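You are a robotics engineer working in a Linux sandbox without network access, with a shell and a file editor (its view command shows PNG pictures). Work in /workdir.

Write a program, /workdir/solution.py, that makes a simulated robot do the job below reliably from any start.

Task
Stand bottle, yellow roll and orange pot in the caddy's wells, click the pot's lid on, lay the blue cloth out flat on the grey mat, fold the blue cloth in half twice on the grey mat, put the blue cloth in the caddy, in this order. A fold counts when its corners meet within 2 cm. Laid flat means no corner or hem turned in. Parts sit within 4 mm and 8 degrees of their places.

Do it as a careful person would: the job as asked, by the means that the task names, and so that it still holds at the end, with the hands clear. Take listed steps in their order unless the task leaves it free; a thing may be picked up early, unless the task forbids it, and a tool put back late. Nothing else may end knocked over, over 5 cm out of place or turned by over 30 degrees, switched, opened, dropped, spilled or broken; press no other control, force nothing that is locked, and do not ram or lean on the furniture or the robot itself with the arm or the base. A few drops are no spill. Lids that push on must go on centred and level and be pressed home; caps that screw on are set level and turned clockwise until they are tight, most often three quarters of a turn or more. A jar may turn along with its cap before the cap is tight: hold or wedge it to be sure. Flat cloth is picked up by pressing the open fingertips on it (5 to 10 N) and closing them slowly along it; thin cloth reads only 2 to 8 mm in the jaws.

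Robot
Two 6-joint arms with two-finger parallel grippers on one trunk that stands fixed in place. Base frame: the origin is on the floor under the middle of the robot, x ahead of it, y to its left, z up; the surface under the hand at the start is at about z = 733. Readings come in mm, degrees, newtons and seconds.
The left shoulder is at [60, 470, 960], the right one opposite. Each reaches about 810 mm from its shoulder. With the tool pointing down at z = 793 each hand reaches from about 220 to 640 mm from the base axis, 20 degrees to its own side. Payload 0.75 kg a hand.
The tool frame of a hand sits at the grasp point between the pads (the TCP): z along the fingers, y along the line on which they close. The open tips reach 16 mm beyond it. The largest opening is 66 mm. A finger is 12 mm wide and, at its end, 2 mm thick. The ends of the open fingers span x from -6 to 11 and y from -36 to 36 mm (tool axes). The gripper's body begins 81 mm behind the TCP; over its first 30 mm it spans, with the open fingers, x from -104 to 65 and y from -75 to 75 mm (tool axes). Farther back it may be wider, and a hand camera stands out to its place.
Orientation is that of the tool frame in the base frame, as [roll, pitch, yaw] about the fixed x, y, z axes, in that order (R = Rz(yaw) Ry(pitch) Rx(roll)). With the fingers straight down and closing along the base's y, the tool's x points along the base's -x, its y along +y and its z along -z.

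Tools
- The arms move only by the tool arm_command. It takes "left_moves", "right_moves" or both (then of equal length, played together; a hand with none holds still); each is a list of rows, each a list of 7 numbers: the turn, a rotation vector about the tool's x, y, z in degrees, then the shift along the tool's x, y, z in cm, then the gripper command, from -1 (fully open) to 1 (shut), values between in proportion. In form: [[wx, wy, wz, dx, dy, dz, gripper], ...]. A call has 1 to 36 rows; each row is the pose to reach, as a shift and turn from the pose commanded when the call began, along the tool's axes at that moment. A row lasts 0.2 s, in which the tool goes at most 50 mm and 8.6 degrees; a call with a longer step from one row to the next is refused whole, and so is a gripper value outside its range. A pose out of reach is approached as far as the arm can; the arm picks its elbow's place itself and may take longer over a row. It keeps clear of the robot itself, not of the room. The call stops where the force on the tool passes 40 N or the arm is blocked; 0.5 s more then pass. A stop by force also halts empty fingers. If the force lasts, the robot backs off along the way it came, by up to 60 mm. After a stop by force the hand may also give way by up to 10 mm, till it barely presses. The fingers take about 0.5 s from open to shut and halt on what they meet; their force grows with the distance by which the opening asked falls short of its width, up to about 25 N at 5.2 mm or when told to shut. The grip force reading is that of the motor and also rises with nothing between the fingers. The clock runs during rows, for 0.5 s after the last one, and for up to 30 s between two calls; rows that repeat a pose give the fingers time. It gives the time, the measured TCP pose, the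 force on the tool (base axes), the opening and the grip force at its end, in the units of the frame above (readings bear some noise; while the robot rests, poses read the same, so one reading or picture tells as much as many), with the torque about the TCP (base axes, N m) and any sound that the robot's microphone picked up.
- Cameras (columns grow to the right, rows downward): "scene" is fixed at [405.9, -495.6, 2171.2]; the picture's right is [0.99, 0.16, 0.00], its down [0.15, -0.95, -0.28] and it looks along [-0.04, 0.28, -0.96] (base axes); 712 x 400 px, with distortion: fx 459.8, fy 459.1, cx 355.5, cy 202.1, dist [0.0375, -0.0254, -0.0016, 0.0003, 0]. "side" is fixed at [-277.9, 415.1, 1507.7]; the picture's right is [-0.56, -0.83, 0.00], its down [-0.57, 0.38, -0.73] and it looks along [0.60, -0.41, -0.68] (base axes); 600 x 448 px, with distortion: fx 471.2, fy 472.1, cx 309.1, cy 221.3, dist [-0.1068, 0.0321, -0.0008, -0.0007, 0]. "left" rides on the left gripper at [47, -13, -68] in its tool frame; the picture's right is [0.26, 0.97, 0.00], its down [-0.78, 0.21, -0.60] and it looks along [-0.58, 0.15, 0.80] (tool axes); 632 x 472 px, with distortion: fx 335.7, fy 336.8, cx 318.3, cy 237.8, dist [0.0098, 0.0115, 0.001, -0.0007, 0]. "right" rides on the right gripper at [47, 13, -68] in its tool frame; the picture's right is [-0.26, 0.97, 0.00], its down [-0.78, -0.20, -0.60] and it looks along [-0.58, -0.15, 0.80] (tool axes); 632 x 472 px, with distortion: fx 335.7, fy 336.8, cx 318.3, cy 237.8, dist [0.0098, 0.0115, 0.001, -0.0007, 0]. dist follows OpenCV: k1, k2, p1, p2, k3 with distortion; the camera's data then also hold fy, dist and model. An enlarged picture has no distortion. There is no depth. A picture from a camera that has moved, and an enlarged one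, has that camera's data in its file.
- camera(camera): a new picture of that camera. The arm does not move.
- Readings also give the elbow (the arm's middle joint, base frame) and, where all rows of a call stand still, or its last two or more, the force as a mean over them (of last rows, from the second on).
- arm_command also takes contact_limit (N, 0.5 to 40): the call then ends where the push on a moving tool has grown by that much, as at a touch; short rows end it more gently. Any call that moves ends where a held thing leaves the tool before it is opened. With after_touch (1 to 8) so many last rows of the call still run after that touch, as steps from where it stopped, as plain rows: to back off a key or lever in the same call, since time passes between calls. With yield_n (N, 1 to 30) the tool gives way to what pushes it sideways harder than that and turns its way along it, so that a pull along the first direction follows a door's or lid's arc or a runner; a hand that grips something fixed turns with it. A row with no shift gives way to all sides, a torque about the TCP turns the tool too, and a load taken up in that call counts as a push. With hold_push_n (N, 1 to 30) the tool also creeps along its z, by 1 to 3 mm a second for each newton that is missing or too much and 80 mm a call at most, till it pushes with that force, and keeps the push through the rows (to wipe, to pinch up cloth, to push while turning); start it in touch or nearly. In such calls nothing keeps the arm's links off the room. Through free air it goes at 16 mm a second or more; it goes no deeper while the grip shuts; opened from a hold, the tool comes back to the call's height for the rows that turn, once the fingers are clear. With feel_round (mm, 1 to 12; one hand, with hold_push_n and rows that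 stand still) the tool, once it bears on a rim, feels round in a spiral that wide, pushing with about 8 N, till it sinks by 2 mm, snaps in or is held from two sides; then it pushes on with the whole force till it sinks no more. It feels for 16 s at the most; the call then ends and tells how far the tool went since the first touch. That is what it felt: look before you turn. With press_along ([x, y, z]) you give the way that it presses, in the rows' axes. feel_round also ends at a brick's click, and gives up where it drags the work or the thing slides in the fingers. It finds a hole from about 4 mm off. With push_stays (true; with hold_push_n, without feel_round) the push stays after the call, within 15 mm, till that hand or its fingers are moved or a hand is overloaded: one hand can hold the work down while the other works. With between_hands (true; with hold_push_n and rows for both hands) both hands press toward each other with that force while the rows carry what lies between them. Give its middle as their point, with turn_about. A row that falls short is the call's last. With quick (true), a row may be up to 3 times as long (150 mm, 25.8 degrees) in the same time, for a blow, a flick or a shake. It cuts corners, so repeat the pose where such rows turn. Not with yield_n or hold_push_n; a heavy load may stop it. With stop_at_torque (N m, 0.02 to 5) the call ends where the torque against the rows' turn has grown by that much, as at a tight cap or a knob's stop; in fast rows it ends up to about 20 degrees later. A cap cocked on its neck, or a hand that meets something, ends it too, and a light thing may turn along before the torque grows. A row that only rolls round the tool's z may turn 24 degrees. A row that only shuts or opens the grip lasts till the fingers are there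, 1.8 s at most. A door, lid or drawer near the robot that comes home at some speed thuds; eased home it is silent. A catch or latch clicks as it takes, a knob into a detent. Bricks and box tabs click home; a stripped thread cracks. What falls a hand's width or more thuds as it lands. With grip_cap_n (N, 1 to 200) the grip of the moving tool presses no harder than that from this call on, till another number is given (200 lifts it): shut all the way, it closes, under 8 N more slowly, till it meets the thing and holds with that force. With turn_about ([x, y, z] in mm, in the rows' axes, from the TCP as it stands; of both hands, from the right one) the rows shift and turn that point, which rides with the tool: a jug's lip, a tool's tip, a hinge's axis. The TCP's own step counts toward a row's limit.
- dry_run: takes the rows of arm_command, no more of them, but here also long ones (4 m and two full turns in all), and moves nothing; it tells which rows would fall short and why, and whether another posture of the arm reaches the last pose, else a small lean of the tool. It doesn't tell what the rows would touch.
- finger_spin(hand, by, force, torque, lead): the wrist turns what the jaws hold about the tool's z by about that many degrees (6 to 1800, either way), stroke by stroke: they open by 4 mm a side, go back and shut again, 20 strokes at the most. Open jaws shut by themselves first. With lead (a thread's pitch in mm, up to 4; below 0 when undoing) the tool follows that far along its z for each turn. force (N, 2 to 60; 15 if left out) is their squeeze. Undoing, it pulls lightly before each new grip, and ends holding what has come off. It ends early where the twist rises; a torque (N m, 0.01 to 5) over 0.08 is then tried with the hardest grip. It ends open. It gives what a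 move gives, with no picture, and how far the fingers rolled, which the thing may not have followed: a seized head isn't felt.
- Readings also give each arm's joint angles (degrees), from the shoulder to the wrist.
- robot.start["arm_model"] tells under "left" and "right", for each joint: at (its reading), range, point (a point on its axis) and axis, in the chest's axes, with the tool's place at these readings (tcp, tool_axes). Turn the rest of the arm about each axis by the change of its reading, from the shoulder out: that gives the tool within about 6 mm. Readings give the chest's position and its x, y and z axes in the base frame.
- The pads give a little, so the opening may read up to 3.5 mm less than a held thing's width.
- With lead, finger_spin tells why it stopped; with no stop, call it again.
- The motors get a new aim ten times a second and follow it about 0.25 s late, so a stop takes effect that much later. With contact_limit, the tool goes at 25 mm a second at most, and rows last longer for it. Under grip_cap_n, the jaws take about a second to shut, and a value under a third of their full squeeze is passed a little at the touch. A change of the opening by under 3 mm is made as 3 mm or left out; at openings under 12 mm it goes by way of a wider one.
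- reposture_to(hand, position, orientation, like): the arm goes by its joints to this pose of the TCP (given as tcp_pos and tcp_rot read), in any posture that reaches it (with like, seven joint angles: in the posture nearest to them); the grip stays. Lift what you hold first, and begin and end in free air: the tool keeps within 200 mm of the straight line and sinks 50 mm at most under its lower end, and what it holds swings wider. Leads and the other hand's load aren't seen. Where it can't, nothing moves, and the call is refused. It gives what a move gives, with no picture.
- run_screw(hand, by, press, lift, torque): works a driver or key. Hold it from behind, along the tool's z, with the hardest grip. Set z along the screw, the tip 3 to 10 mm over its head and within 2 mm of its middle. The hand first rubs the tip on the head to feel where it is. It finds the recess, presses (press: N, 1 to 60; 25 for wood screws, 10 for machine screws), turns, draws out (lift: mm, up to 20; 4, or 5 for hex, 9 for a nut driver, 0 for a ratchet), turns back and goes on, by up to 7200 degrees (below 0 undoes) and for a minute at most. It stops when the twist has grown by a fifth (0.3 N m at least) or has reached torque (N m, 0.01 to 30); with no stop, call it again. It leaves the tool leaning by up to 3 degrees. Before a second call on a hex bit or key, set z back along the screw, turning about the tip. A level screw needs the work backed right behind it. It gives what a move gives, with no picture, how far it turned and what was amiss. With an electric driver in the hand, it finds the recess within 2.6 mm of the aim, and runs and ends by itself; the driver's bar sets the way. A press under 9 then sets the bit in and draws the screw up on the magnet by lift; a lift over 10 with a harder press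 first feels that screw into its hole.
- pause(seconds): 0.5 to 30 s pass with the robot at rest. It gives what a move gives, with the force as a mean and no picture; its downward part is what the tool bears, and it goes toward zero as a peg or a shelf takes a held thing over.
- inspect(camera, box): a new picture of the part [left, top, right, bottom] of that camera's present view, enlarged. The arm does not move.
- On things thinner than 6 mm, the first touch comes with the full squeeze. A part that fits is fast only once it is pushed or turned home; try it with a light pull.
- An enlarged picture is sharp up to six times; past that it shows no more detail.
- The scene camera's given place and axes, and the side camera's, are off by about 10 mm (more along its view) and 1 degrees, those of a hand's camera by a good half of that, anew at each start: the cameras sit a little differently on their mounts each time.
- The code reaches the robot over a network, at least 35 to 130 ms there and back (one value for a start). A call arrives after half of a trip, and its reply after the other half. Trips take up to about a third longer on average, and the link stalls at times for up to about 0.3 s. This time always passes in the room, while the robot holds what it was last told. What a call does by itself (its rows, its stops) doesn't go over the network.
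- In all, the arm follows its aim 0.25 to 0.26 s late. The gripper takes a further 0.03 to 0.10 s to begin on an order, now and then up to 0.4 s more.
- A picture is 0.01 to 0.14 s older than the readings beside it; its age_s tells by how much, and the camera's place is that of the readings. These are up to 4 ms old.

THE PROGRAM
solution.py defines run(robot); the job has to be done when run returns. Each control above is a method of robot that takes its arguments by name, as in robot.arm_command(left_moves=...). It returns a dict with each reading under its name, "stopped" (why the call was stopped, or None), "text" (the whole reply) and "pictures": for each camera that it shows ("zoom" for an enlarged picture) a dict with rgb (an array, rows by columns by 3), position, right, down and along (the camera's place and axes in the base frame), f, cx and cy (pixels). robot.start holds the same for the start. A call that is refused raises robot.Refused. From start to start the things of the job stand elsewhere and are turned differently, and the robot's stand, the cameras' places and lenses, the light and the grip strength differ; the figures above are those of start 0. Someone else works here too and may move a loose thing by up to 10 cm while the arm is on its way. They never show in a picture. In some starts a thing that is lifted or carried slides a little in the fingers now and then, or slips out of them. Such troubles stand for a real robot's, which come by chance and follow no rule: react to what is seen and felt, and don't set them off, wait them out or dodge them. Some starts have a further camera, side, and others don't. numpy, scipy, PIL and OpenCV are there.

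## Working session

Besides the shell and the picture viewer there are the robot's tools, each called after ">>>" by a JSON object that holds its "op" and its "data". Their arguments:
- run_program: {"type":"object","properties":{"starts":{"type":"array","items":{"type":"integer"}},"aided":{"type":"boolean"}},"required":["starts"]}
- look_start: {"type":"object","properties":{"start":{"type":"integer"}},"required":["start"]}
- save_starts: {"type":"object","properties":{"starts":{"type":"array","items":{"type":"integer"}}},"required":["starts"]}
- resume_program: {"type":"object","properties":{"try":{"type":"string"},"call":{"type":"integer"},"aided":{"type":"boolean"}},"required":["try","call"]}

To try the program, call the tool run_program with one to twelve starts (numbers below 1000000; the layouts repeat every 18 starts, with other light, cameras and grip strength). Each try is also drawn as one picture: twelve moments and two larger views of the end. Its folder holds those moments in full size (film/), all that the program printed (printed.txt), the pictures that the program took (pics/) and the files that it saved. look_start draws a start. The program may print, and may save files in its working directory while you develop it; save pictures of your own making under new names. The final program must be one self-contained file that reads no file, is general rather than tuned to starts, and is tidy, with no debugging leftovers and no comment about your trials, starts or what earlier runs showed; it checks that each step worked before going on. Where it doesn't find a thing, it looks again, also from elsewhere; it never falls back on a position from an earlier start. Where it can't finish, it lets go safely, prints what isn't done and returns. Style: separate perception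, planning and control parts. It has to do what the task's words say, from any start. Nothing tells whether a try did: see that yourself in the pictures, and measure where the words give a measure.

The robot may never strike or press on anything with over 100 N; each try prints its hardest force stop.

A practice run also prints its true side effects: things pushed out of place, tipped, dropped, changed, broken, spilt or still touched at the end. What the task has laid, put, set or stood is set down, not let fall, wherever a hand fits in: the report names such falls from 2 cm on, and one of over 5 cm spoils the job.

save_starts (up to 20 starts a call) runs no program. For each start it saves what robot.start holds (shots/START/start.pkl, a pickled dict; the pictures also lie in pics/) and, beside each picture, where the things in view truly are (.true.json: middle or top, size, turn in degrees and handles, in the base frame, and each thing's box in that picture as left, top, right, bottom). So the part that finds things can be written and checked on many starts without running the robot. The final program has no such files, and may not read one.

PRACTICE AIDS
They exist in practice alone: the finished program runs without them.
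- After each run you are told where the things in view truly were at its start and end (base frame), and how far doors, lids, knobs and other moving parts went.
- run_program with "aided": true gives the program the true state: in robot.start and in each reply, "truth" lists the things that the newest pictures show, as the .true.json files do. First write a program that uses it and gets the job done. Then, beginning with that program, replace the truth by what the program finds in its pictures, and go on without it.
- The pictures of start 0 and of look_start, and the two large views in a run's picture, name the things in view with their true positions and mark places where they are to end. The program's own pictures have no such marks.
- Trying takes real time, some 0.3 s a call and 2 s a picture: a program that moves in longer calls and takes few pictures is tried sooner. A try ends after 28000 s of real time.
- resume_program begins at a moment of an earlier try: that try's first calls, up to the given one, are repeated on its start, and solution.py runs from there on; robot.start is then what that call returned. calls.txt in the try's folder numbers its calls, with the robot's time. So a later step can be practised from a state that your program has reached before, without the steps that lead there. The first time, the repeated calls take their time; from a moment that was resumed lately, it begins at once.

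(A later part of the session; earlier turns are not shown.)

```bash
cd /workdir && cat src/40_planning.py dev/cw.py dev/e41.py dev/hooks.py dev/e10.py; cat cl.sh m2.sh
```

```text
# =============================================================================
# Planning: room for the hands
# =============================================================================

WALL_BEYOND_MAT = 35.0
# The gripper's rail, the box on its front, its camera and the wrist, in tool axes.
HAND_BOXES = np.array([((-32, 32), (-75, 75), (-115, -78)), ((-126, -32), (-32, 32), (-150, -90)),
                       ((32, 73), (-30, 30), (-100, -56)), ((-45, 45), (-45, 45), (-230, -111))], float)
HAND_BODY = np.concatenate([box_points(*box, 30) for box in HAND_BOXES])


def finger_points(opening):
    return np.array([[x, side * (opening / 2 + y), z] for side in (1, -1)
                     for z, x0, x1, y0, y1 in FINGER_SECTIONS for x in (x0, x1) for y in (y0, y1)])


def room_between(poses):
    """The gap between the bodies of two hands."""
    if len(poses) < 2:
        return np.inf
    points = np.concatenate([apply(inverse(a) @ b, HAND_BODY) for a, b in itertools.permutations(poses)])[:, None]
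    return np.linalg.norm(points - np.clip(points, HAND_BOXES[..., 0], HAND_BOXES[..., 1]), axis=2).min()


def trunk_clearance(pose):
    """How far the hand is in front of the room that the robot keeps round its stand."""
    body = apply(pose, HAND_BODY)
    return (body[:, 0] - 185 + 0.8 * np.maximum(body[:, 2] - 860, 0)).min()


class Obstacles:
    """What stands on the table, as upright posts (x, y, radius, top), and the wall behind it."""

    def __init__(self, mat, posts=()):
        self.mat, self.posts = mat, np.array([(0, 0, 0, 0), *posts], float)

    def clearance(self, points):
        beside = np.linalg.norm(points[:, None, :2] - self.posts[:, :2], axis=2) - self.posts[:, 2]
        return min(np.maximum(beside, points[:, 2:] - self.posts[:, 3]).min(), self.wall_clearance(points))

    def wall_clearance(self, points):
        return MAT_SIDE / 2 + WALL_BEYOND_MAT - self.mat.local(points)[:, 0].max()

    def hand_clearance(self, pose, opening):
        body = apply(pose, HAND_BODY)
        return min(self.clearance(np.concatenate([body, apply(pose, finger_points(opening))])),
                   body[:, 2].min() - MAT_Z)

    def top(self, xy, radius):
        """The highest thing within the radius of each point of the plan."""
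        near = np.linalg.norm(xy[..., None, :] - self.posts[:, :2], axis=-1) < self.posts[:, 2] + radius
        return np.where(near, self.posts[:, 3], MAT_Z).max(-1, initial=MAT_Z)

    def low_way(self, start, goal, radius, leg=45.0):
        """Stops on a way from start to goal that passes over as little as it can, at the heights to clear."""
        share = np.linspace(0, 1, 17)[:, None]
        vias = np.concatenate([[[(start + goal[:2]) / 2]], plan_grid((270, -460), (620, 470), 25).reshape(-1, 1, 2)])
        ways = np.concatenate([start + share[:-1] * (vias - start), vias + share * (goal[:2] - vias)], 1)
        steps = np.linalg.norm(np.diff(ways, axis=1, prepend=ways[:, :1]), axis=2)
        ends = np.minimum(np.linalg.norm(ways - start, axis=2), np.linalg.norm(ways - goal[:2], axis=2))
        tops = np.array([self.top(way, radius + np.minimum(3 + 0.5 * end, 22)[:, None]) for way, end in zip(ways, ends)])
        best = (steps * (1 + (tops - MAT_Z) / 6)).sum(1).argmin()
        gone, tops = np.cumsum(steps[best]), tops[best]
        tops[-1] = max(tops[-1], goal[2])
        stops = np.linspace(0, gone[-1], 2 + int(gone[-1] / leg))
        return np.array([[*(np.interp(stop, gone, ways[best, :, k]) for k in (0, 1)),
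                          tops[np.abs(gone - stop) < stops[1] + 5].max()] for stop in stops])

    def free_spot(self, near, radius):
        """The nearest place of the plan where a part stands clear of all else, wholly on the mat or wholly off it."""
        spots = (near + plan_grid((-200, -200), (201, 201), 8)).reshape(-1, 2)
        local = self.mat.local(spots)
        free = (self.top(spots, radius + 30) == MAT_Z) & (np.abs(np.abs(local).max(1) - MAT_SIDE / 2) > radius + 4)
        free &= (spots[:, 0] > 275) & (local[:, 0] < 120) & (np.abs(local[:, 1]) < 430)
        return spots[(np.linalg.norm(spots - near, axis=1) + 1000 * ~free).argmin()]

    def raised(self, pose, opening, room=8.0):
        """The hand's pose, lifted till the hand clears what stands on the table."""
        wanted = min(room, self.hand_clearance(shifted(pose, 150 * UP), opening) - 0.1)
        while self.hand_clearance(pose, opening) < wanted:
            pose = shifted(pose, 5 * UP)
        return pose


def within_reach(arm, pose, slack=8.0):
    """The pose, drawn towards the shoulder if the arm is too short for it."""
    lack = slack - arm.kinematics.slack(pose)
    return shifted(pose, -max(lack, 0.0) * unit(arm.kinematics.shoulder_to_wrist(pose)))


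# =============================================================================
# Planning: taking and placing the round parts
# =============================================================================

def part_opening(part):
    return min(part.grip_width + 24.0, FULL_OPENING)


def grasp_pose(part, pose, yaw, lean):
    """The hand's pose on the part, leaning by so many degrees along its yaw."""
    hand = hand_pose(apply(pose, part.grip_height * UP), yaw, lean * heading(yaw))
    return shifted(hand, -hand[:3, :3] @ PADS)


def best_yaw(arm, part, foot, lean, obstacles, opening, facing):
    """The cost and the yaw of the roomiest hold on the part standing at foot."""
    azimuth, best = arm.kinematics.azimuth(foot), (np.inf, None)
    for yaw in azimuth + np.arange(-150.0, 151.0, 10.0):
        pose = grasp_pose(part, frame(foot), yaw, lean)
        if arm.kinematics.reaches(pose) and arm.kinematics.reaches(shifted(pose, 40 * UP), 4):
            room = obstacles.hand_clearance(pose, opening)
            cost = 0.4 * max(0.0, 17 - room) ** 2 + 0.03 * abs(yaw - azimuth) + 0.08 * abs(wrap(yaw - facing))
            if room > 2 and cost < best[0]:
                best = (cost, yaw)
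    return best


def plan_transfer(arm, part, foot, goal, obstacles, facing=None):
    """The hand's yaw for taking the part, its lean, and its yaw at the goal; None if the arm can't do it."""
    best, broadside = (np.inf, None), bearing(goal - foot) + 90
    for lean in (0, 6, 12, 18, 25, 32):
        if lean < best[0]:
            taking = best_yaw(arm, part, foot, lean, obstacles, part_opening(part), broadside)
            placing = best_yaw(arm, part, goal, lean, obstacles, part.grip_width + 10,
                               broadside if facing is None else facing)
            if lean + taking[0] + placing[0] < best[0]:
                best = (lean + taking[0] + placing[0], (taking[1], lean, placing[1]))
    return best[1]


def plan_righting(arm, part, pose, obstacles):
    """Yaw and lean for taking a lying part, half way to the lean that will stand it up; None if the arm can't."""
    along = bearing(pose[:2, 2])
    for yaw, lean in ((along, -38), (along + 180, 38), (along, -28), (along + 180, 28)):
        hand = grasp_pose(part, pose, yaw, lean)
        if arm.kinematics.reaches(hand) and obstacles.hand_clearance(hand, part_opening(part)) > 0:
            return yaw, lean, None
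    return None


def relay_spot(mat, obstacles):
    """A free place on the mat that both arms reach."""
    spots = np.array([mat.point(x, y) for x, y in plan_grid((-140, -140), (0, 141), 10).reshape(-1, 2)])
    spots = spots[obstacles.top(spots, 75) == MAT_Z]
    if not len(spots):
        raise Failure("there is no room on the mat to pass a part from hand to hand")
    return at_height(spots[np.linalg.norm(spots - [335, 0], axis=1).argmin()], MAT_Z)


class Hold:
    """A part in a hand."""

    def __init__(self, arm, part, pose):
        self.arm, self.part, self.grip = arm, part, inverse(arm.pose) @ pose
        self.first_grip = self.grip

    @property
    def pose(self):
        return self.arm.pose @ self.grip

    @property
    def foot(self):
        return self.pose[:3, 3]

    @property
    def lost(self):
        return self.arm.opening < 0.4 * self.part.grip_width

    @property
    def loose(self):
        """Whether the part has slid or swung too far to be trusted."""
        swung = math.degrees(math.acos(min(1.0, self.grip[:3, 2] @ self.first_grip[:3, 2])))
        at_pads = [apply(inverse(grip), PADS) for grip in (self.grip, self.first_grip)]
        return swung > 12 or norm(at_pads[0][:2]) > 6 or abs(at_pads[0][2] - at_pads[1][2]) > 8

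    def hand_for(self, foot, yaw):
        """The hand's pose that has the part upright with its foot at the point."""
        axes = hand_pose(foot, yaw)[:3, :3]
        axes = swing(axes @ self.grip[:3, 2], UP) @ axes
        return frame(foot - axes @ self.grip[:3, 3], axes)


def righting_yaw(hold, spot, obstacles):
    """The yaw nearest to the present one at which the hand can stand its part on the spot."""
    arm = hold.arm
    now = yaw_and_lean(arm.aim)[0]
    for turn in sorted(range(-180, 180, 10), key=abs):
        pose = hold.hand_for(spot, now + turn)
        if arm.kinematics.reaches(pose) and obstacles.hand_clearance(pose, arm.opening + 20) > 4:
            return now + turn
    return now


def true_corners(rig, mat):
    c = rig.robot.thing('blue cloth') if rig.robot.truth else None
    if not c: return None, None
    m = [t for t in rig.robot.start['truth'] if t['name'] == 'grey mat'][0]
    return apply(mat.pose @ inverse(plan_pose(m['top'], 0)), c['own_corners']), c['lies_open']
SHOT = {}
def watch_cloth(rig, mat):
    g = globals(); g['print'] = lambda *a: log(rig.robot.n, *a); n = itertools.count(); old = find_cloth
    def fc(view, low, high, *a, **k):
        r = old(view, low, high, *a, **k)
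        if high[1] - low[1] > 700 and r: SHOT['wide'] = view; return r
        name = '%03d' % rig.robot.n; save_view(view, 'v_' + name); SHOT['name'] = name
        lo, hi = np.array([215, mat.centre[1]-230]), np.array([mat.centre[0]+225, mat.centre[1]+470]); P = plan_grid(lo, hi, 1.0); im = 0
        for v in (SHOT.get('wide', view), view):
            px = v.project(at_height(P, 735)).astype(np.float32); part = cv2.remap(v.rgb, px[...,0], px[...,1], cv2.INTER_CUBIC)
            im = np.where(v.inside(px)[..., None], part, im)
        im = np.ascontiguousarray(im[::-1, ::-1, ::-1]).clip(0,255).astype(np.uint8); U = lambda q: (int(hi[1]-q[1]), int(hi[0]-q[0])); SHOT['U'] = U
        C, op = true_corners(rig, mat)
        if C is not None:
            for k_, q in enumerate(C):
                u = U(view.on_plane(view.project(q), 735)); cv2.circle(im, u, 2, (0,0,255), -1); cv2.putText(im, 'ABCD'[k_], (u[0]+4,u[1]-4), 0, .6, (0,0,255), 2)
        if mat.centre[1] > -900 and r is not None and r.outline[:,1].max() < mat.centre[1]+225:
            im = im[:, 245:]; U0 = U; SHOT['U'] = lambda q: (U0(q)[0]-245, U0(q)[1]); im = np.ascontiguousarray(im)
        SHOT['im'] = im; cv2.imwrite('a_' + name + '.png', im)
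        t = ''
        if r:
            q = Quad(r); t = 'spread %.2f diam %.0f' % (r.spread, norm(np.subtract(*[e.point for e in r.ends()])))
            if r.spread > .75 or SHOT.get('folding'): t += ' len %s skew %.0f blunt %s wav %.1f c %s' % (q.lengths.round(), q.skew, q.blunt, q.waviness, (q.corners.mean(0)-mat.centre).round())
        if C is not None and SHOT.get('folding'): t += ' gaps %s' % np.array([norm(a-b) for a, b in itertools.combinations(C, 2)]).round()
        log('LOOK', name, op, t, *([C.astype(int).tolist()] if SHOT.get('folding') and C is not None else []))
        return r
    g['find_cloth'] = fc
    def mark(pinches):
        if 'im' not in SHOT: return
        for p in pinches:
            j = p.jaws; a, b = (SHOT['U'](j.middle(j.opening) + s*j.way*j.opening/2) for s in (1, -1)); cv2.line(SHOT['im'], a, b, (0,255,255) if p.arm.side > 0 else (0,255,0), 2)
        cv2.imwrite('a_' + SHOT['name'] + '.png', SHOT['im'])
    def pn(r, h, ps, *a):
        mark(ps); return ['%s%d y%d l%d -> %.1f' % (p.arm.name[0], p.jaws.layers, wrap(p.yaw), p.lean, p.arm.opening) for p in ps]
    wrap_log(ClothHands, '_pinch', pn)
    wrap_log(SpreadPlanner, 'plan', lambda r, s, *a: (r.kind, len(r.pinches), r.along.round(), 'stalled', s.stalled))
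    wrap_log(ClothHands, 'stretch', lambda r, h, bar, *a: ('%.0f' % bar.length,) if a[-1] else None)
    wrap_log(ClothHands, 'carry', lambda r, h, *a: None if r else ('LOST', rig.left.opening, rig.right.opening))
def resume(robot, path):
    rig, more = load_state(robot, path); mat = Mat(*more['mat']); table = Table(rig, mat); table.caddy = Caddy(more['caddy'], PARTS)
    watch_cloth(rig, mat); return rig, mat, table, ClothWork(rig, table)
def keep_state(rig, table, name): save_state(rig, name, mat=(table.mat.centre, table.mat.yaw), caddy=table.caddy.pose)
def side_shot(rig, name, pts, cam='side'):
    if cam in rig.fixed_views: save_view(rig.close_up(pts, cam), 'a_%03d' % rig.robot.n + name)
def near_shot(rig, p, r=100, name='s', cam='side'):
    side_shot(rig, name, box_points((p[0]-r,p[0]+r),(p[1]-r,p[1]+r),(max(p[2]-r*1.4,733),p[2]+r/4),1000), cam)
def counter(name):
    p = '/workdir/dev/' + name + '.count'; k = int(open(p).read()) if os.path.exists(p) else 0; open(p, 'w').write(str(k+1)); return k

def hshot(rig, arm, tag=''):
    v = rig.hand_view(arm); cv2.imwrite('a_%03d%s.png' % (rig.robot.n, tag), v.rgb[60:330, 110:530, ::-1].astype(np.uint8))
def tc(work, tag):
    work.rig.robot.camera(camera='scene'); C = true_corners(work.rig, work.mat)[0]; log('   ', tag, C.round().astype(int).tolist())
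def quiet_look(work):
    f, SHOT['folding'] = SHOT.get('folding'), 0; q = Quad(work.look()); SHOT['folding'] = f; os.remove('a_%s.png' % SHOT['name']); return q
def watch_folds(work, shots=1):
    rig = work.rig; old = Fold.aim_again
    def aim(s, cloth):
        was = s.target.copy(); r = old(s, cloth); log('     aim', r, was.round().tolist(), '->', s.target.round().tolist())
        if shots < 2 and r: os.remove('a_%s.png' % SHOT['name'])
        if shots > 1: near_shot(rig, (rig.left.tips + rig.right.tips) / 2, 170, 'm')
        return r
    Fold.aim_again = aim; rel = ClothHands.release
    def release(h, arms, along):
        if SHOT.get('folding') and len(arms) == 2:
            tc(work, 'landed'); log('     tips', rig.left.tips, rig.right.tips, [a.opening for a in arms])
            if shots > 1: near_shot(rig, (rig.left.tips + rig.right.tips) / 2, 130, 'r')
        rel(h, arms, along)
    ClothHands.release = release
exec(open('/workdir/dev/cw.py').read())
def run(robot):
    rig,mat,table,work=resume(robot,'/workdir/runs/035_start2/flat.pkl'); watch_folds(work,2); ob=table.obstacles()
    pl=SpreadPlanner(rig.arms,mat); pl.cloth,pl.obstacles=quiet_look(work).cloth,ob; pl.stalled=1; work.hands.lay(pl._by_side(),ob)
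    q=Quad(work.look()); SHOT['folding']=1
    work.fold(plan_first_fold(rig.arms,q,mat,ob)); q=Quad(work.look()); keep_state(rig,table,'fold1')
    work.fold(plan_second_fold(rig.arms,q,ob)); c=work.look(); near_shot(rig,at_height(c.centre,745),110)

import pickle, time, os, builtins
np.set_printoptions(precision=1, suppress=True, linewidth=170)
_log = None
def log(*a):
    global _log
    if _log is None: _log = open('log.txt', 'w')
    builtins.print(*a, file=_log, flush=True)
class Spy:
    def __init__(s, robot, start=None):
        s._r = robot; s.start = start or robot.start; s.Refused = robot.Refused; s.truth = robot.start.get('truth'); s.n = 0; s.t0 = time.time(); s.rec = []
    def __getattr__(s, name):
        f = getattr(s._r, name)
        def g(**k):
            r = f(**k); s.n += 1; s.last = r; s.rec.append((name, k, {a: b for a, b in r.items() if a not in ('pictures', 'truth')}))
            if r.get('truth'): s.truth = r['truth']
            pass
            extra = [l for l in r['text'].splitlines() if name not in ('camera', 'inspect', 'dry_run') and not l.startswith(('time', 'left_', 'right_', 'chest', 'left joints', 'right joints', 'stops so far'))]
            if extra: log('   [text]', s.n, extra)
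            return r
        return g
    def thing(s, name):
        t = [t for t in s.truth if t['name'] == name]
        return t[0] if t else None
def save_state(rig, name='state', **more):
    robot, rig.robot = rig.robot, None
    st = dict(arms=[(a.kinematics.joint_offsets, a.kinematics.base_offset, a.mount, a.command, a.aim_opening, a.aim, a.drive, a.bias) for a in rig.arms],
              fixed={k: v.pose for k, v in rig.fixed_views.items()}, start=robot.start, n=robot.n, more=more)
    rig.robot = robot
    pickle.dump(st, open(name + '.pkl', 'wb')); log('saved', name, 'at call', robot.n, 'real', round(time.time() - robot.t0))
def load_state(robot, path):
    st = pickle.load(open(path, 'rb')); now = robot.start
    spy = Spy(robot, st['start']); spy.n = st['n']; rig = Rig(spy)
    for a, v in zip(rig.arms, st['arms']):
        a.kinematics.joint_offsets, a.kinematics.base_offset, a.mount, a.command, a.aim_opening, a.aim, a.drive, a.bias = v
    for k in list(rig.fixed_views):
        if k in st['fixed']: rig.fixed_views[k].pose = st['fixed'][k]
        else: del rig.fixed_views[k]
    rig.pause(0.5)
    return rig, st['more']
def save_view(view, name):
    cv2.imwrite(name + '.png', view.rgb[..., ::-1].astype(np.uint8))
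    pickle.dump({k: v for k, v in view.__dict__.items() if k in ('focal', 'centre', 'distortion', 'pose', 'size', 'hidden')}, open(name + '.view', 'wb'))
def corners(rig, mat):
    """true cloth corners in the program's frame"""
    rig.close_up(at_height(np.array([[230,-300],[720,-300],[720,480],[230,480.]]),733))
    c = rig.robot.thing('blue cloth'); m = [t for t in rig.robot.start['truth'] if t['name'] == 'grey mat'][0]
    return apply(mat.pose @ inverse(plan_pose(m['top'], 0)), c['own_corners']), c['lies_open']
def reach_pose(arm, p, closing, slack=15, prefer=None):
    best = None
    for yaw in (closing - 90, closing + 90):
        for lean in range(0, 46, 3):
            for sg in (1,):
                T = hand_pose(p, yaw, sg * lean * heading(yaw))
                if arm.kinematics.reaches(T, slack):
                    cost = lean + 0.1 * abs(wrap(yaw - (arm.kinematics.azimuth(p) if prefer is None else prefer)))
                    if best is None or cost < best[0]: best = (cost, T)
def air_pose(arm, p, yaw=None, least=0, slack=15):
    az = arm.kinematics.azimuth(p)
    for lean in range(least, 100, 2):
        T = hand_pose(p, az if yaw is None else yaw, lean * heading(az))
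        if arm.kinematics.reaches(T, slack): return T
    raise Failure('no air pose %s' % p)
def tip_pose(T):
    return shifted(T, -TIP_REACH * T[:3, 2])
def st(arm): return (arm.name, 'tip', apply(arm.pose, [0, 0, 16]), 'F', arm.force, 'open', arm.opening)
def pinch(rig, spots, opening=40, depth=9, rows=6, tag=None):
    Ts = {}
    for a, (p, closing) in spots.items():
        T = reach_pose(a, at_height(p, 749), closing); Ts[a] = tip_pose(frame(at_height(p, 733), T[:3, :3]))
    rig.move({a: [shifted(a.aim, UP * max(0, 830 - a.aim[2, 3])), shifted(T, UP * 90), shifted(T, UP * 22)] for a, T in Ts.items()}, opening=opening)
    rig.settle({a: shifted(T, UP * 22) for a, T in Ts.items()}, 1.5)
    rig.move({a: shifted(a.aim, -UP * (22 + depth)) for a, T in Ts.items()}, speed=50)
    for a in Ts:
        log('  pressed', st(a), 'want', spots[a][0], 'lean', norm(yaw_and_lean(Ts[a])[1]))
        if tag: save_view(rig.hand_view(a), tag + '0' + a.name)
    rig.set_opening(list(Ts), 0, rows=rows)
    rig.move({a: shifted(T, UP * 40) for a, T in Ts.items()}, speed=80)
    for a in Ts:
        log('  lifted', st(a))
        if tag: save_view(rig.hand_view(a), tag + '1' + a.name)
    return Ts
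def down_pose(arm, p, yaw=None, slack=15):
    az = arm.kinematics.azimuth(p)
    for lean in range(0, 100, 2):
        T = tip_pose(hand_pose(p, az if yaw is None else yaw, lean * heading(az)))
        if arm.kinematics.reaches(T, slack): return T
    raise Failure('no pose %s' % p)
def shot(rig, mat, name, pad=30):
    save_view(rig.close_up(np.concatenate([mat.corners + d for d in at_height(rectangle(pad, pad), 0)])), name)
def trace(rig, save=True):
    """log prints and fits, and save every hand view"""
    g = globals(); g['print'] = lambda *a: log(rig.robot.n, *a)
    old = rig.hand_view
    def hv(arm):
        v = old(arm)
        if save: save_view(v, 'h%03d' % rig.robot.n)
        return v
    rig.hand_view = hv
def wrap_log(owner, name, fmt):
    g = globals(); old = g[name] if owner is None else getattr(owner, name)
    def f(*a, **k):
        r = old(*a, **k); t = fmt(r, *a)
        if t is not None: log('     .' + name, *t)
        return r
    if owner is None: g[name] = f
    else: setattr(owner, name, f)
def rigid(robot,rig,mat):
    trace(rig);F=[];Z=[]
    def keep(v,shapes,pose):
        F.append((robot.n,[(c,s.moved(pose).points) for c,s in shapes]));pickle.dump(F,open('fits.pkl','wb'))
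    def fh(r,v,part,H,exp):
        if r is None: return robot.n,'NOT SEEN'
        keep(v,part.outlines(r,v.eye),r)
        if norm(r[:3,3]-exp[1][:3,3])>1.5: return robot.n,part.name,'foot',r[:3,3],'pads',apply(inverse(r),apply(H,PADS)),'tilt %.1f'%tilt(r)
    def fp(r,v,part,*a):
        if v.focal[0]<400:
            if r[1] is None: return robot.n,'NOT SEEN'
            keep(v,part.outlines(r[1],v.eye),r[1]);return robot.n,part.name,r[1][:3,3],'%.2f'%r[0],r[1][:2,2]
    def fc(r,c,v,*a):
        if v.focal[0]<400:
            keep(v,c.outlines(r[0].pose,v.eye),r[0].pose);return robot.n,r[0].pose[:3,3],'%.1f %.2f'%(bearing(r[0].pose[:2,0]),r[1])
    def zv(r,t,zone,cam):
        save_view(r,'z%03d'%robot.n);Z.append((robot.n,zone,cam,robot.truth,[p.name for p in t.stowed]));pickle.dump(Z,open('zones.pkl','wb'))
    def sv(r,t): return robot.n,{p.name:P[:3,3].astype(int).tolist() for p,P in t.parts.items()},t.caddy.pose[:2,3],[p.name for p in t.stowed]
    wrap_log(None,'find_held',fh);wrap_log(None,'find_part',fp);wrap_log(Caddy,'fitted',fc);wrap_log(Table,'zone_view',zv);wrap_log(Table,'survey',sv)
    wrap_log(Stower,'_feed',lambda r,s,h,y:(robot.n,r,h.foot-s.table.caddy.seat(h.part)));wrap_log(Stower,'_press_home',lambda r,s,h:(robot.n,r,h.foot-s.table.caddy.seat(h.part),rig.heard));wrap_log(None,'find_seated',lambda r,v,p,seat:None if r is not None else (robot.n,p.name,'unsure'));wrap_log(Table,'caddy_stayed',lambda r,t:(robot.n,r))
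    table=Table(rig,mat);st=Stower(rig,table)
    try:
        table.survey()
        for p in PARTS:
            st.stow(p);log(p.name,'done',robot.n,round(time.time()-robot.t0))
    except Failure as e: log('FAIL',e)
    park(rig);save_state(rig,'stowed',mat=(mat.centre,mat.yaw),caddy=table.caddy.pose)
def run(robot):
    robot=Spy(robot);rig=Rig(robot);mat=calibrate(rig);save_state(rig,mat=(mat.centre,mat.yaw));rigid(robot,rig,mat)
for d in $(ls -d /workdir/runs/* | tail -${1:-1}); do echo $d; sed -e "s/diam [0-9]* len/len/; s/\.\([] ,]\)/\1/g; s/\.0\([],]\)/\1/g; s/, /,/g; s/  */ /g" $d/log.txt | grep -v "${X:-^$}" | cut -c1-${W:-200}; tail -3 $d/printed.txt | cut -c1-200; done
# montage of the a*.png of the last N runs
python3 /workdir/montage.py /workdir/pics/m.png ${2:-4} ${3:-400} $(for d in $(ls -d /workdir/runs/* | tail -${1:-1}); do ls $d/${P:-a}*.png; done)
```

```bash
cd /workdir && bash cl.sh 1; ls runs/053*; cat shots/0/pics/000_scene.true.json | head -c 3000
```

```text
/workdir/runs/053_start2
LOOK 576 0.97 spread 0.98 len [287 282 296 296] skew 4 blunt [5.2 1.3 2.7 0.6] wav 3.5 c [-17 13]
 ._pinch l1 y-85 l4 -> 1.9 r1 y94 l4 -> 1.9
LOOK 588 0.97 spread 0.99 len [291 285 290 293] skew 2 blunt [1.4 0.7 4.1 3.2] wav 3.1 c [-18 19]
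 ._pinch l1 y-87 l0 -> 1.9 r1 y92 l4 -> 1.9
LOOK 596 0.67 spread 0.36 len [111 290 102 292] skew 3 blunt [0.1 2 3.5 0 ] wav 2.6 c [-77 23] gaps [241 389 291 289 365 241] [[262,-112,882],[456,-92,740],[445,196,734],[252,178,877]]
 aim True [[456,189],[470,-96]] -> [[451,195],[455,-91]]
 landed [[444,-92,747],[452,-91,734],[464,196,734],[437,197,743]]
 tips [435.9 188.8 739.1] [441.7 -72.7 738.3] [1.7,1.9]
LOOK 604 0.5 spread 0.51 len [149 297 147 302] skew 2 blunt [ 3.3 3.7 10.8 0.7] wav 7.8 c [-89 31] gaps [ 7 285 283 287 285 21] [[456,-89,740],[452,-91,734],[463,195,734],[445,193,745]]
saved fold1 at call 604 real 75
 ._pinch l2 y-29 l24 -> 2.4 r2 y0 l-8 -> 2.0
LOOK 615 0.38 spread 0.17 len [ 93 136 170 121] skew 41 blunt [ 0 0 24.9 0.3] wav 15.3 c [-108 -13] gaps [127 243 234 272 263 22] [[445,-135,882],[388,-200,789],[454,57,734],[436,54,746]]
 aim True [[314,74],[461,69]] -> [[310,78],[457,64]]
 landed [[448,38,757],[297,-47,752],[458,64,734],[439,65,744]]
 tips [330.7 53.1 749.4] [436.4 45.5 744.8] [2.4,1.9]
LOOK 623 0.26 spread 0.26 len [147 156 152 141] skew 7 blunt [ 2 1.9 10.9 2.4] wav 4.1 c [-107 -8] gaps [198 18 15 198 184 21] [[450,80,748],[299,-46,750],[457,71,734],[439,71,744]]
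a_576.png
a_588.png
a_596.png
a_597m.png
a_597m.view
a_600r.png
a_600r.view
a_604.png
a_615.png
a_616m.png
a_616m.view
a_619r.png
a_619r.view
a_623.png
a_624s.png
a_624s.view
calls.txt
film
film.png
fold1.pkl
log.txt
pics
printed.txt
solution.py
v_576.png
v_576.view
v_588.png
v_588.view
v_596.png
v_596.view
v_604.png
v_604.view
v_615.png
v_615.view
v_623.png
v_623.view
{"time_s": 0.0, "things": [{"name": "caddy", "centre": [440.0, -356.0, 745.0], "size": [196.0, 266.0, 30.0], "yaw": -39.0, "tilt": 0, "foot_top_z": [730.0, 760.0], "box": [317, 241, 425, 347]}, {"name": "small cleaner bottle", "centre": [367.0, 453.0, 782.0], "size": [40.0, 40.0, 104.0], "yaw": 39.0, "tilt": 0, "foot_top_z": [730.0, 834.0], "box": [382, 42, 395, 68]}, {"name": "bag roll", "centre": [440.0, 281.0, 772.0], "size": [28.0, 28.0, 85.0], "yaw": -80.0, "tilt": 0, "foot_top_z": [730.0, 815.0], "box": [397, 93, 408, 113]}, {"name": "shard pot", "centre": [304.0, 262.0, 760.0], "size": [52.0, 52.0, 60.0], "yaw": 79.0, "tilt": 0, "foot_top_z": [730.0, 790.0], "box": [354, 92, 369, 114]}, {"name": "shard pot lid", "centre": [317.0, 370.0, 743.0], "size": [54.0, 54.0, 27.0], "yaw": 5.0, "tilt": 0, "foot_top_z": [730.0, 757.0], "box": [363, 73, 378, 87]}, {"name": "blue cloth", "centre": [590.0, 281.0, 747.0], "corners": [[533.0, 365.0, 753.0], [605.0, 131.0, 734.0], [649.0, 150.0, 743.0], [575.0, 386.0, 748.0]], "top_z": 788.0, "own_corners": [[586.0, 360.0, 731.0], [590.0, 276.0, 731.0], [605.0, 131.0, 734.0], [511.0, 255.0, 731.0]], "lies_open": 0.25, "box": [420, 85, 459, 156]}, {"name": "grey mat", "top": [425.0, 29.0, 733.0], "size": [366.0, 366.0], "yaw": -90.0}, {"name": "caddy", "top": [418.0, -383.0, 734.0], "size": [190.0, 190.0], "yaw": -39.0}]}
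```

View /workdir/pics/m.png

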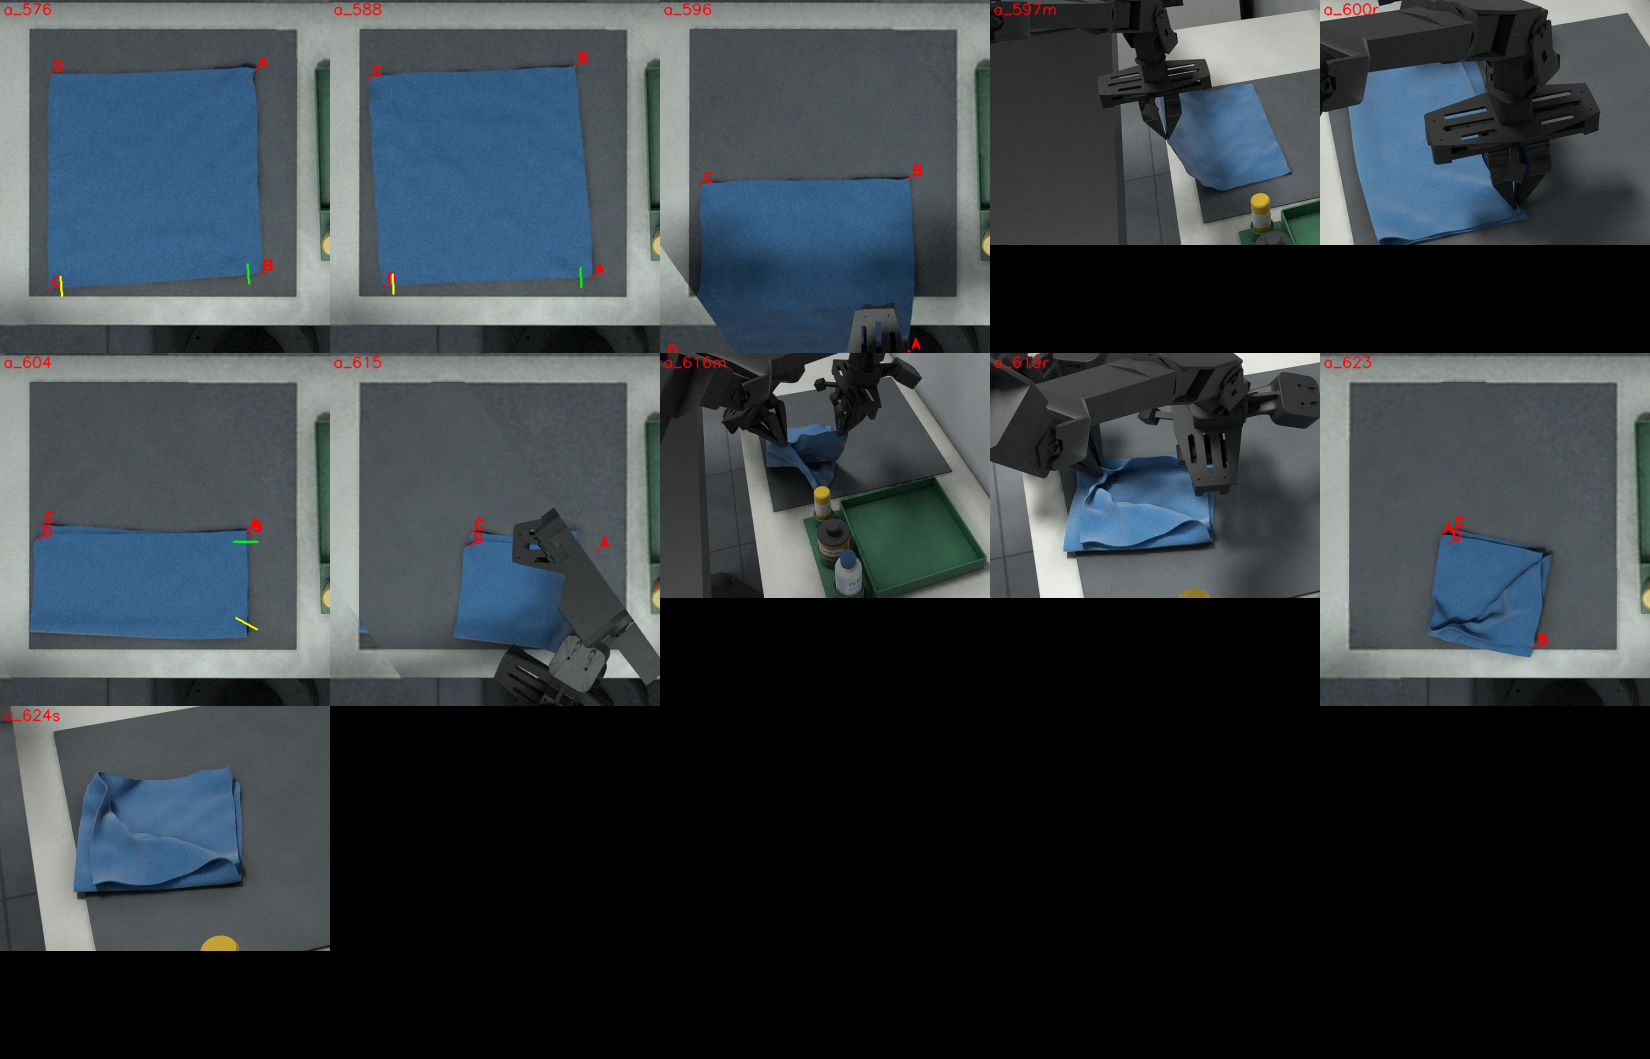

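View /workdir/start0/pics/000_scene.png

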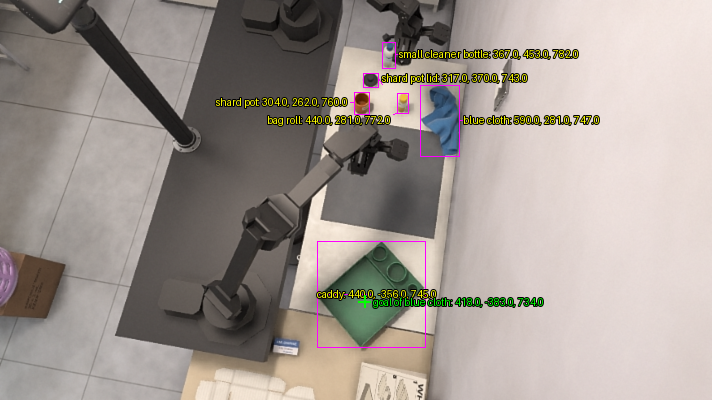

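```bash
cd /workdir && cat src/10_geometry.py | sed -n 1,206p | grep -v '^\s*$' | grep -n 'def \|class \|"""' ; cat src/20_views.py src/22_colour.py
```

```text
6:def norm(v):
8:def unit(v):
11:def wrap(angle):
13:def bearing(v):
15:def heading(angle):
17:def left_of(v):
19:def at_height(xy, z):
20:    """One point or an array of points of the plan, put at height z."""
23:def rotation(vector):
24:    """Rotation matrix of a rotation vector in degrees."""
26:def rotation_vector(matrix):
28:def swing(start, end):
29:    """The least rotation that takes one direction to another."""
32:def tilt(pose):
34:def frame(position=(0, 0, 0), axes=None):
40:def inverse(pose):
42:def apply(pose, points):
44:def shifted(pose, shift):
46:def nudged(pose, change):
47:    """The pose shifted by change[:3] and turned in place by change[3:]."""
49:def plan_pose(xy, yaw, z=0.0):
51:def hand_pose(position, yaw, lean=(0.0, 0.0)):
52:    """Fingers down and turned by yaw, then swung by |lean| degrees to point along lean."""
54:def yaw_and_lean(pose):
55:    """The inverse of hand_pose."""
60:def pose_gap(a, b):
62:def blend(a, b, share):
65:def rectangle(half_x, half_y):
67:def plan_grid(low, high, step):
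68:    """Points of the plan; the first index runs along x, the second along y."""
70:def box_points(xs, ys, zs, step):
73:class Kinematics:
74:    """One arm's joint chain, with the offsets by which its motors misread it."""
76:    def __init__(self, model, chest):
93:    def forward(self, joints):
99:    def _link_angles(self, pose):
100:        """Azimuth, shoulder, elbow, forearm roll, wrist bend and tool roll, elbow up."""
119:    def solve(self, pose):
120:        """Joint angles that truly put the tool at the pose."""
123:    def shoulder_to_wrist(self, pose):
125:    def slack(self, pose):
126:        """How far the wrist is from the stretched arm's length, in mm."""
128:    def reaches(self, pose, slack=10.0):
133:    def azimuth(self, point):
135:    def true_pose(self, read_pose, joints):
138:    def motor_pose(self, pose, lead=0.0):
139:        """The pose to command for the given true one, with the joints led on by some degrees."""
# =============================================================================
# Perception: pictures and edge fitting
# =============================================================================

def given_pose(picture):
    axes = np.array([picture["right"], picture["down"], picture["along"]], float).T
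    return frame(picture["position"], Rotation.from_matrix(axes).as_matrix())


class View:
    """A picture together with the best known pose of its camera."""

    def __init__(self, picture, pose=None):
        self.rgb = np.asarray(picture["rgb"])[..., :3].astype(np.float32)
        self.focal = np.array([picture["f"], picture.get("fy", picture["f"])], float)
        self.centre = np.array([picture["cx"], picture["cy"]], float)
        self.distortion = np.array(picture.get("dist", np.zeros(5)), float)
        self.pose = given_pose(picture) if pose is None else pose
        self.size = np.array(self.rgb.shape[1::-1])
        self.hidden = np.zeros(self.rgb.shape[:2], np.uint8)
        self.fields = {}

    @property
    def eye(self):
        return self.pose[:3, 3]

    def project(self, points, pose=None):
        """Pixels of points; those behind or far beside the camera land outside the picture."""
        pose = self.pose if pose is None else pose
        local = (np.asarray(points, float) - pose[:3, 3]) @ pose[:3, :3]
        depth = np.maximum(local[..., 2], 1.0)
        x, y = local[..., 0] / depth, local[..., 1] / depth
        k1, k2, p1, p2, k3 = self.distortion
        r2 = np.minimum(x * x + y * y, 2.0)
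        gain = 1 + r2 * (k1 + r2 * (k2 + r2 * k3))
        xy = np.clip(x * y, -1, 1)
        bent = np.stack([x * gain + 2 * p1 * xy + p2 * (r2 + 2 * np.minimum(x * x, 2)),
                         y * gain + 2 * p2 * xy + p1 * (r2 + 2 * np.minimum(y * y, 2))], -1)
        return bent * self.focal + self.centre

    def rays(self, pixels):
        pixels = np.asarray(pixels, float)
        flat = ((pixels - self.centre) / self.focal).reshape(-1, 1, 2)
        straight = cv2.undistortPoints(flat, np.eye(3), self.distortion).reshape(pixels.shape)
        return at_height(straight, 1.0) @ self.pose[:3, :3].T

    def on_plane(self, pixels, z):
        """Where the pixels' rays meet the level plane at height z, in the plan."""
        rays = self.rays(pixels)
        return self.eye[:2] + rays[..., :2] * ((z - self.eye[2]) / np.minimum(rays[..., 2:], -1e-3))

    def pixel_size(self, point):
        """Millimetres per pixel at the point's distance."""
        return float((np.asarray(point) - self.eye) @ self.pose[:3, 2]) / self.focal[0]

    def inside(self, pixels, border=1):
        return np.all((pixels >= border) & (pixels <= self.size - 1 - border), -1)

    def shows(self, pixels):
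        return self.inside(pixels) & (sample(self.hidden, pixels, order=0) == 0)

    def hide(self, points, margin=0.0):
        """Mark what lies behind the hull of the points as unseen."""
        points = np.asarray(points, float)
        points = points[(points - self.eye) @ self.pose[:3, 2] > 5]
        if len(points) >= 3:
            hull = cv2.convexHull(np.clip(self.project(points), -8000, 8000).astype(np.int32))
            cv2.fillConvexPoly(self.hidden, hull, 1)
            if margin:
                cv2.polylines(self.hidden, [hull], True, 1, max(1, int(2 * margin)))


def sample(image, pixels, order=1):
    pixels = np.asarray(pixels, float)
    rows, columns = np.atleast_1d(pixels[..., 1]), np.atleast_1d(pixels[..., 0])
    values = ndimage.map_coordinates(image, [rows, columns], order=order, mode="nearest")
    return values.reshape(pixels.shape[:-1])


def plan_image(view, field, low, high, step, z, unseen=0.0):
    """The field as it shows on a level plane, and the points of the plan that it is taken at."""
    grid = plan_grid(low, high, step)
    pixels = view.project(at_height(grid, z))
    return np.where(view.shows(pixels), sample(field, pixels), unseen).astype(np.float32), grid


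class Outline:
    """Model points on edges, each with the edge's direction and a step towards its outer side."""

    def __init__(self, points, along, outward):
        self.points, self.along, self.outward = (np.asarray(a, float) for a in (points, along, outward))

    @staticmethod
    def line(start, end, outward, count):
        start, end = np.asarray(start, float), np.asarray(end, float)
        share = (np.arange(count)[:, None] + 1.0) / (count + 1)
        return Outline(start + share * (end - start), np.tile(unit(end - start), (count, 1)),
                       np.tile(unit(outward), (count, 1)))

    @staticmethod
    def polygon(corners, z, count):
        """The sides of a level polygon whose corners run anticlockwise."""
        return Outline.join([Outline.line(at_height(a, z), at_height(b, z), at_height(-left_of(b - a), 0), count)
                             for a, b in zip(corners, np.roll(corners, -1, 0))])

    @staticmethod
    def arc(radius, z, start, end, count, outward=(1, 0)):
        """An arc about the z axis; its outer side lies so far away from the axis and so far up."""
        angles = np.radians(np.linspace(start, end, count))
        radial = np.stack([np.cos(angles), np.sin(angles), 0 * angles], 1)
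        return Outline(radius * radial + z * UP, np.cross(UP, radial), outward[0] * radial + outward[1] * UP)

    @staticmethod
    def circle(centre, radius, count):
        return Outline.arc(radius, 0, 0, 360 - 360 / count, count).moved(frame(centre))

    @staticmethod
    def join(parts):
        return Outline(*(np.concatenate([getattr(p, name) for p in parts])
                         for name in ("points", "along", "outward")))

    def moved(self, pose):
        turn = pose[:3, :3].T
        return Outline(apply(pose, self.points), self.along @ turn, self.outward @ turn)

    def only(self, keep):
        return Outline(self.points[keep], self.along[keep], self.outward[keep])


class Matches:
    """Where a picture shows the points of an outline: the steepest drop of a field near each."""

    def __init__(self, view, field, outline, reach, least_step, pose=None, either_way=False):
        pixels = view.project(outline.points, pose)
        along = view.project(outline.points + 0.2 * outline.along, pose) - pixels
        outward = view.project(outline.points + 0.2 * outline.outward, pose) - pixels
        normals = np.stack([-along[:, 1], along[:, 0]], 1)
        normals /= np.maximum(np.linalg.norm(normals, axis=1, keepdims=True), 1e-9)
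        normals *= np.where((normals * outward).sum(1) < 0, -1, 1)[:, None]
        offsets = np.arange(-reach - 2.5, reach + 2.51, 0.5)
        probes = pixels[:, None] + normals[:, None] * offsets[:, None]
        profile, seen = sample(field, probes), view.shows(probes)
        steps = profile[:, :-6] - profile[:, 6:]
        steps = (np.abs(steps) if either_way else steps) * (seen[:, :-6] & seen[:, 6:])
        offsets = offsets[3:-3]
        nearness = 1 - 0.35 * (offsets / (reach + 1)) ** 2
        best = (steps * nearness)[:, 2:-2].argmax(1) + 2
        rows = np.arange(len(best))
        around = np.stack([steps[rows, best + k] for k in range(-2, 3)], 1)
        weights = np.maximum(around - around.min(1, keepdims=True), 0) + 1e-9
        found = offsets[best] + 0.5 * (weights @ np.arange(-2, 3)) / weights.sum(1)
        self.visible = view.shows(pixels)
        self.keep = self.visible & (steps[rows, best] > least_step)
        self.view, self.normals = view, normals[self.keep]
        self.pixels = (pixels + normals * found[:, None])[self.keep]

    def errors(self, points, pose=None):
        """Pixel distances of the outline's points, placed anew, from the edges found."""
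        return ((self.view.project(points[self.keep], pose) - self.pixels) * self.normals).sum(1)


def robust_fit(errors, start, prior, spread, scale):
    """Parameters that shrink the pixel errors, outliers aside, while staying near their prior."""
    def residuals(x):
        e = errors(x) / scale
        return np.concatenate([np.sign(e) * np.sqrt(np.log1p(e * e)), (x - prior) / spread])
    origin = np.asarray(start, float)
    fit = least_squares(lambda step: residuals(origin + step - 1), np.ones(len(origin)),
                        diff_step=1e-4, max_nfev=25, xtol=1e-4, ftol=1e-4)
    return origin + fit.x - 1


def log_brightness(view):
    return np.log(view.rgb.mean(2) + 4.0)


# =============================================================================
# Perception: colours
# =============================================================================

# Hue, the hue's tolerance, and the saturation that counts in full.
TINTS = {"orange": (22, 17, 0.5), "yellow": (49, 17, 0.5), "green": (145, 55, 0.3), "blue": (210, 32, 0.45)}


def balanced(view):
    """The picture scaled so that its bright, nearly neutral surfaces are white (1, 1, 1)."""
    if "balanced" not in view.fields:
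        pixels = view.rgb[::4, ::4].reshape(-1, 3)
        top, low = pixels.max(1), pixels.min(1)
        neutral = pixels[(top - low < 0.22 * top) & (top < 252) & (top > 45)]
        if len(neutral) < 100:
            neutral = np.full((1, 3), 200.0)
        level = neutral.mean(1)
        bright = neutral[level >= np.percentile(level, 60)]
        cast = np.median(bright / bright.mean(1, keepdims=True), 0)
        smooth = cv2.GaussianBlur(view.rgb, (0, 0), 0.7)
        view.fields["balanced"] = (smooth / (cast * np.percentile(pixels.mean(1), 97))).astype(np.float32)
    return view.fields["balanced"]


def coloured(view):
    image = balanced(view)
    return image.max(2) - image.min(2) > 0.25 * image.max(2) + 0.03


def colour_field(view, colour):
    """An image that is higher by about 1 on things of the colour than beside them."""
    if colour not in view.fields:
        image = balanced(view)
        saturation = (image.max(2) - image.min(2)) / (image.max(2) + 0.04)
        plain = np.clip((0.42 - saturation) / 0.15, 0, 1)
        if colour == "black":
            field = -plain * np.log(image.mean(2) + 0.02) / 0.5
        elif colour == "white":
            field = (plain * np.log(image.mean(2) + 0.02) - 1.5 * (1 - plain)) / 0.4
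        elif colour == "shade":
            field = -log_brightness(view) / 0.4
        else:
            hue, tolerance, full = TINTS[colour]
            off = np.abs(wrap(cv2.cvtColor(image, cv2.COLOR_RGB2HSV)[..., 0] - hue))
            field = np.clip(2.5 - 2.5 * off / tolerance, 0, 1) * np.clip(saturation / full, 0, 1)
        view.fields[colour] = field.astype(np.float32)
    return view.fields[colour]
```

```bash
cd /workdir && sed -n 1,40p src/25_calibration.py; grep -n 'class Caddy' -A75 src/27_parts.py; cat dev/t40.py dev/layouts.py
```

```text
# =============================================================================
# Perception: the mat as a gauge for cameras and arms
# =============================================================================

class Mat:
    def __init__(self, centre, yaw):
        self.centre, self.yaw = np.asarray(centre, float), float(yaw)
        self.pose = plan_pose(self.centre, self.yaw)
        self.corners = apply(self.pose, at_height(rectangle(MAT_SIDE / 2, MAT_SIDE / 2), MAT_Z))

    def point(self, x, y):
        return apply(self.pose, [x, y, 0.0])[:2]

    def local(self, xy):
        return apply(inverse(self.pose), at_height(xy, 0.0))[..., :2]

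    def floor(self, xy):
        """The height of the table or the mat at points of the plan."""
        return np.where(np.abs(self.local(xy)).max(-1) < MAT_SIDE / 2, MAT_Z, TABLE_Z)


MAT_OUTLINE = Outline.polygon(rectangle(MAT_SIDE / 2, MAT_SIDE / 2), MAT_Z - 0.5, 50)


def mat_field(view):
    """High on the grey mat and low on the white table; coloured things are hidden."""
    view.hidden |= cv2.dilate(coloured(view).astype(np.uint8), np.ones((5, 5), np.uint8))
    return -log_brightness(view)


def find_mat(view):
    """The mat in a fixed camera's picture: a square darker than the table along all its sides."""
    step, middle = 4.0, 72
    plan, grid = plan_image(view, log_brightness(view), (120, -560), (880, 560), step, MAT_Z, np.nan)
    plan = np.nan_to_num(plan, nan=float(np.nanmedian(plan)))
    best = (0.2, None)
    for yaw in np.arange(-44.0, 45.0, 2.0):
        outline, contrasts = MAT_OUTLINE.moved(plan_pose((0, 0), yaw)), []
        for points, outward in zip(np.split(outline.points, 4), np.split(outline.outward, 4)):
            kernel = np.zeros((2 * middle + 1, 2 * middle + 1), np.float32)
190:class Caddy:
191-    """The caddy's frame sits in the middle of its underside, with the wells at its +y end."""
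192-
193-    def __init__(self, pose, stowed=()):
194-        self.pose, self.stowed = pose, list(stowed)
195-
196-    def point(self, xy, z=FLOOR_Z):
197-        return apply(self.pose, at_height(xy, z - TABLE_Z))
198-
199-    def seat(self, part):
200-        """Where the part's foot is when it is home."""
201-        return self.point(part.well, FLOOR_Z + (POT.height - 7 if part is LID else 0))
202-
203-    def covers(self, xy):
204-        return np.all(np.abs(apply(inverse(self.pose), at_height(xy, 0))[..., :2]) < (98, 133), -1)
205-
206-    def outlines(self, pose, eye):
207-        eye, rim = apply(inverse(pose), eye), RIM_Z - TABLE_Z
208-        hollows = [Outline.circle(at_height(part.well, rim), part.radius + 0.55, 60)
209-                   for part in PARTS[:3] if part not in self.stowed]
210-        hollows.append(Outline.polygon(TRAY_CENTRE + rectangle(TRAY_HALF, TRAY_HALF), rim, 24))
211-        sides = [Outline.polygon(TRAY_CENTRE + rectangle(TRAY_HALF + 2.4, TRAY_HALF + 2.4), z, 24) for z in (rim, 0)]
212-        sides += [Outline.polygon([0, 98] + rectangle(97, 34.6), z, 20) for z in (4.9, 0)]
213-        seen = [side.only((((eye - side.points) * side.outward).sum(1) > 0) == (k % 2 == 1))
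214-                for k, side in enumerate(sides)]
215-        border = Outline.join(seen)
216-        return [("shade", Outline.join(hollows)), ("green", border.only(np.abs(border.points[:, 1] - 63.5) > 1))]
217-
218-    def fitted(self, view, reaches=(5, 2.5, 1.5), least_seen=0.4):
219-        """The caddy as the picture shows it, and how well it fits."""
220-        pose, shares = fit_outlines(view, lambda pose: self.outlines(pose, view.eye), self.pose,
221-                                    [reaches[0], reaches[0], 0.7, 0.1, 0.1, reaches[0] / 8], reaches, least_seen)
222-        return Caddy(pose, self.stowed), np.mean(shares)
223-
224-
225-def find_caddy(view, low, high, stowed=()):
226-    """The caddy within a box of the plan, or None."""
227-    green, grid = plan_image(view, colour_field(view, "green"), low, high, 2.0, 745.0)
228-    labels, count = ndimage.label(ndimage.binary_opening(green > 0.6, iterations=2))
229-    if not count:
230-        return None
231-    blob = grid[labels == 1 + np.bincount(labels.ravel())[1:].argmax()]
232-    centre, _, angle = cv2.minAreaRect(blob.astype(np.float32))
233-    guesses = [plan_pose(centre + shift * heading(angle + turn + 90), angle + turn, TABLE_Z)
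234-               for turn in (0, 90, 180, 270) for shift in (0, 15)]
235-    caddy, share = max((Caddy(guess, stowed).fitted(view, (12, 6, 3, 1.5)) for guess in guesses), key=lambda fit: fit[1])
236-    return caddy if share > 0.45 else None
import sys,pickle,time; sys.path.insert(0,'/workdir/dev')
from layouts import *; from sol import *
np.set_printoptions(precision=0,suppress=True)
def setup(s):
    class R: start=pickle.load(open(f'/workdir/shots/{s}/start.pkl','rb'))
    rig=Rig(R); m,c,y=layouts()[s]; mat=Mat(m,0.0); table=Table(rig,mat); table.caddy=Caddy(plan_pose(c,y,TABLE_Z),PARTS); return rig,mat,table
def rect(c,hx,hy,yaw=0): return Cloth(apply(plan_pose(c,yaw),at_height(rectangle(hx,hy),0))[:,:2])
def ps(P): return P and [(round(wrap(p.yaw)),p.lean) for p in P]
if __name__=='__main__':
  for s in map(int,sys.argv[1:]):
    rig,mat,table=setup(s); ob=table.obstacles(); c=flat_place(mat); t=time.time(); out=[s,mat.centre]
    cl=rect(c,146.5,146.5); pl=SpreadPlanner(rig.arms,mat); pl.cloth,pl.obstacles=cl,ob
    for st in (0,1): pl.stalled=st; l=pl._by_side(); out+=['lay',l and ps(l.pinches)]
    f=plan_first_fold(rig.arms,Quad(cl),mat,ob); out+=['f1',f and ps(f.pinches)]
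    if f:
        for dy in (-10,0,10):
            g=plan_second_fold(rig.arms,Quad(rect(f.target.mean(0)+(-72,dy),72,146.5)),ob); out+=['f2',g and (round(g.source[0][1]),ps(g.pinches))]
    print(*out,'%.1f'%(time.time()-t),flush=True)
import json,glob,sys
sys.path.insert(0,'/workdir/dev'); import numpy as np
def layouts():
    out=[]
    for s in range(18):
        T=json.load(open(glob.glob(f'/workdir/shots/{s}/pics/*scene.true.json')[0])); T=T if isinstance(T,list) else T.get('things',T)
        m=[t for t in T if t['name']=='grey mat'][0]; c=[t for t in T if t['name']=='caddy'][0]
        out.append((np.array(m['top'][:2]),np.array(c['centre'][:2]),c['yaw']))
    return out
```

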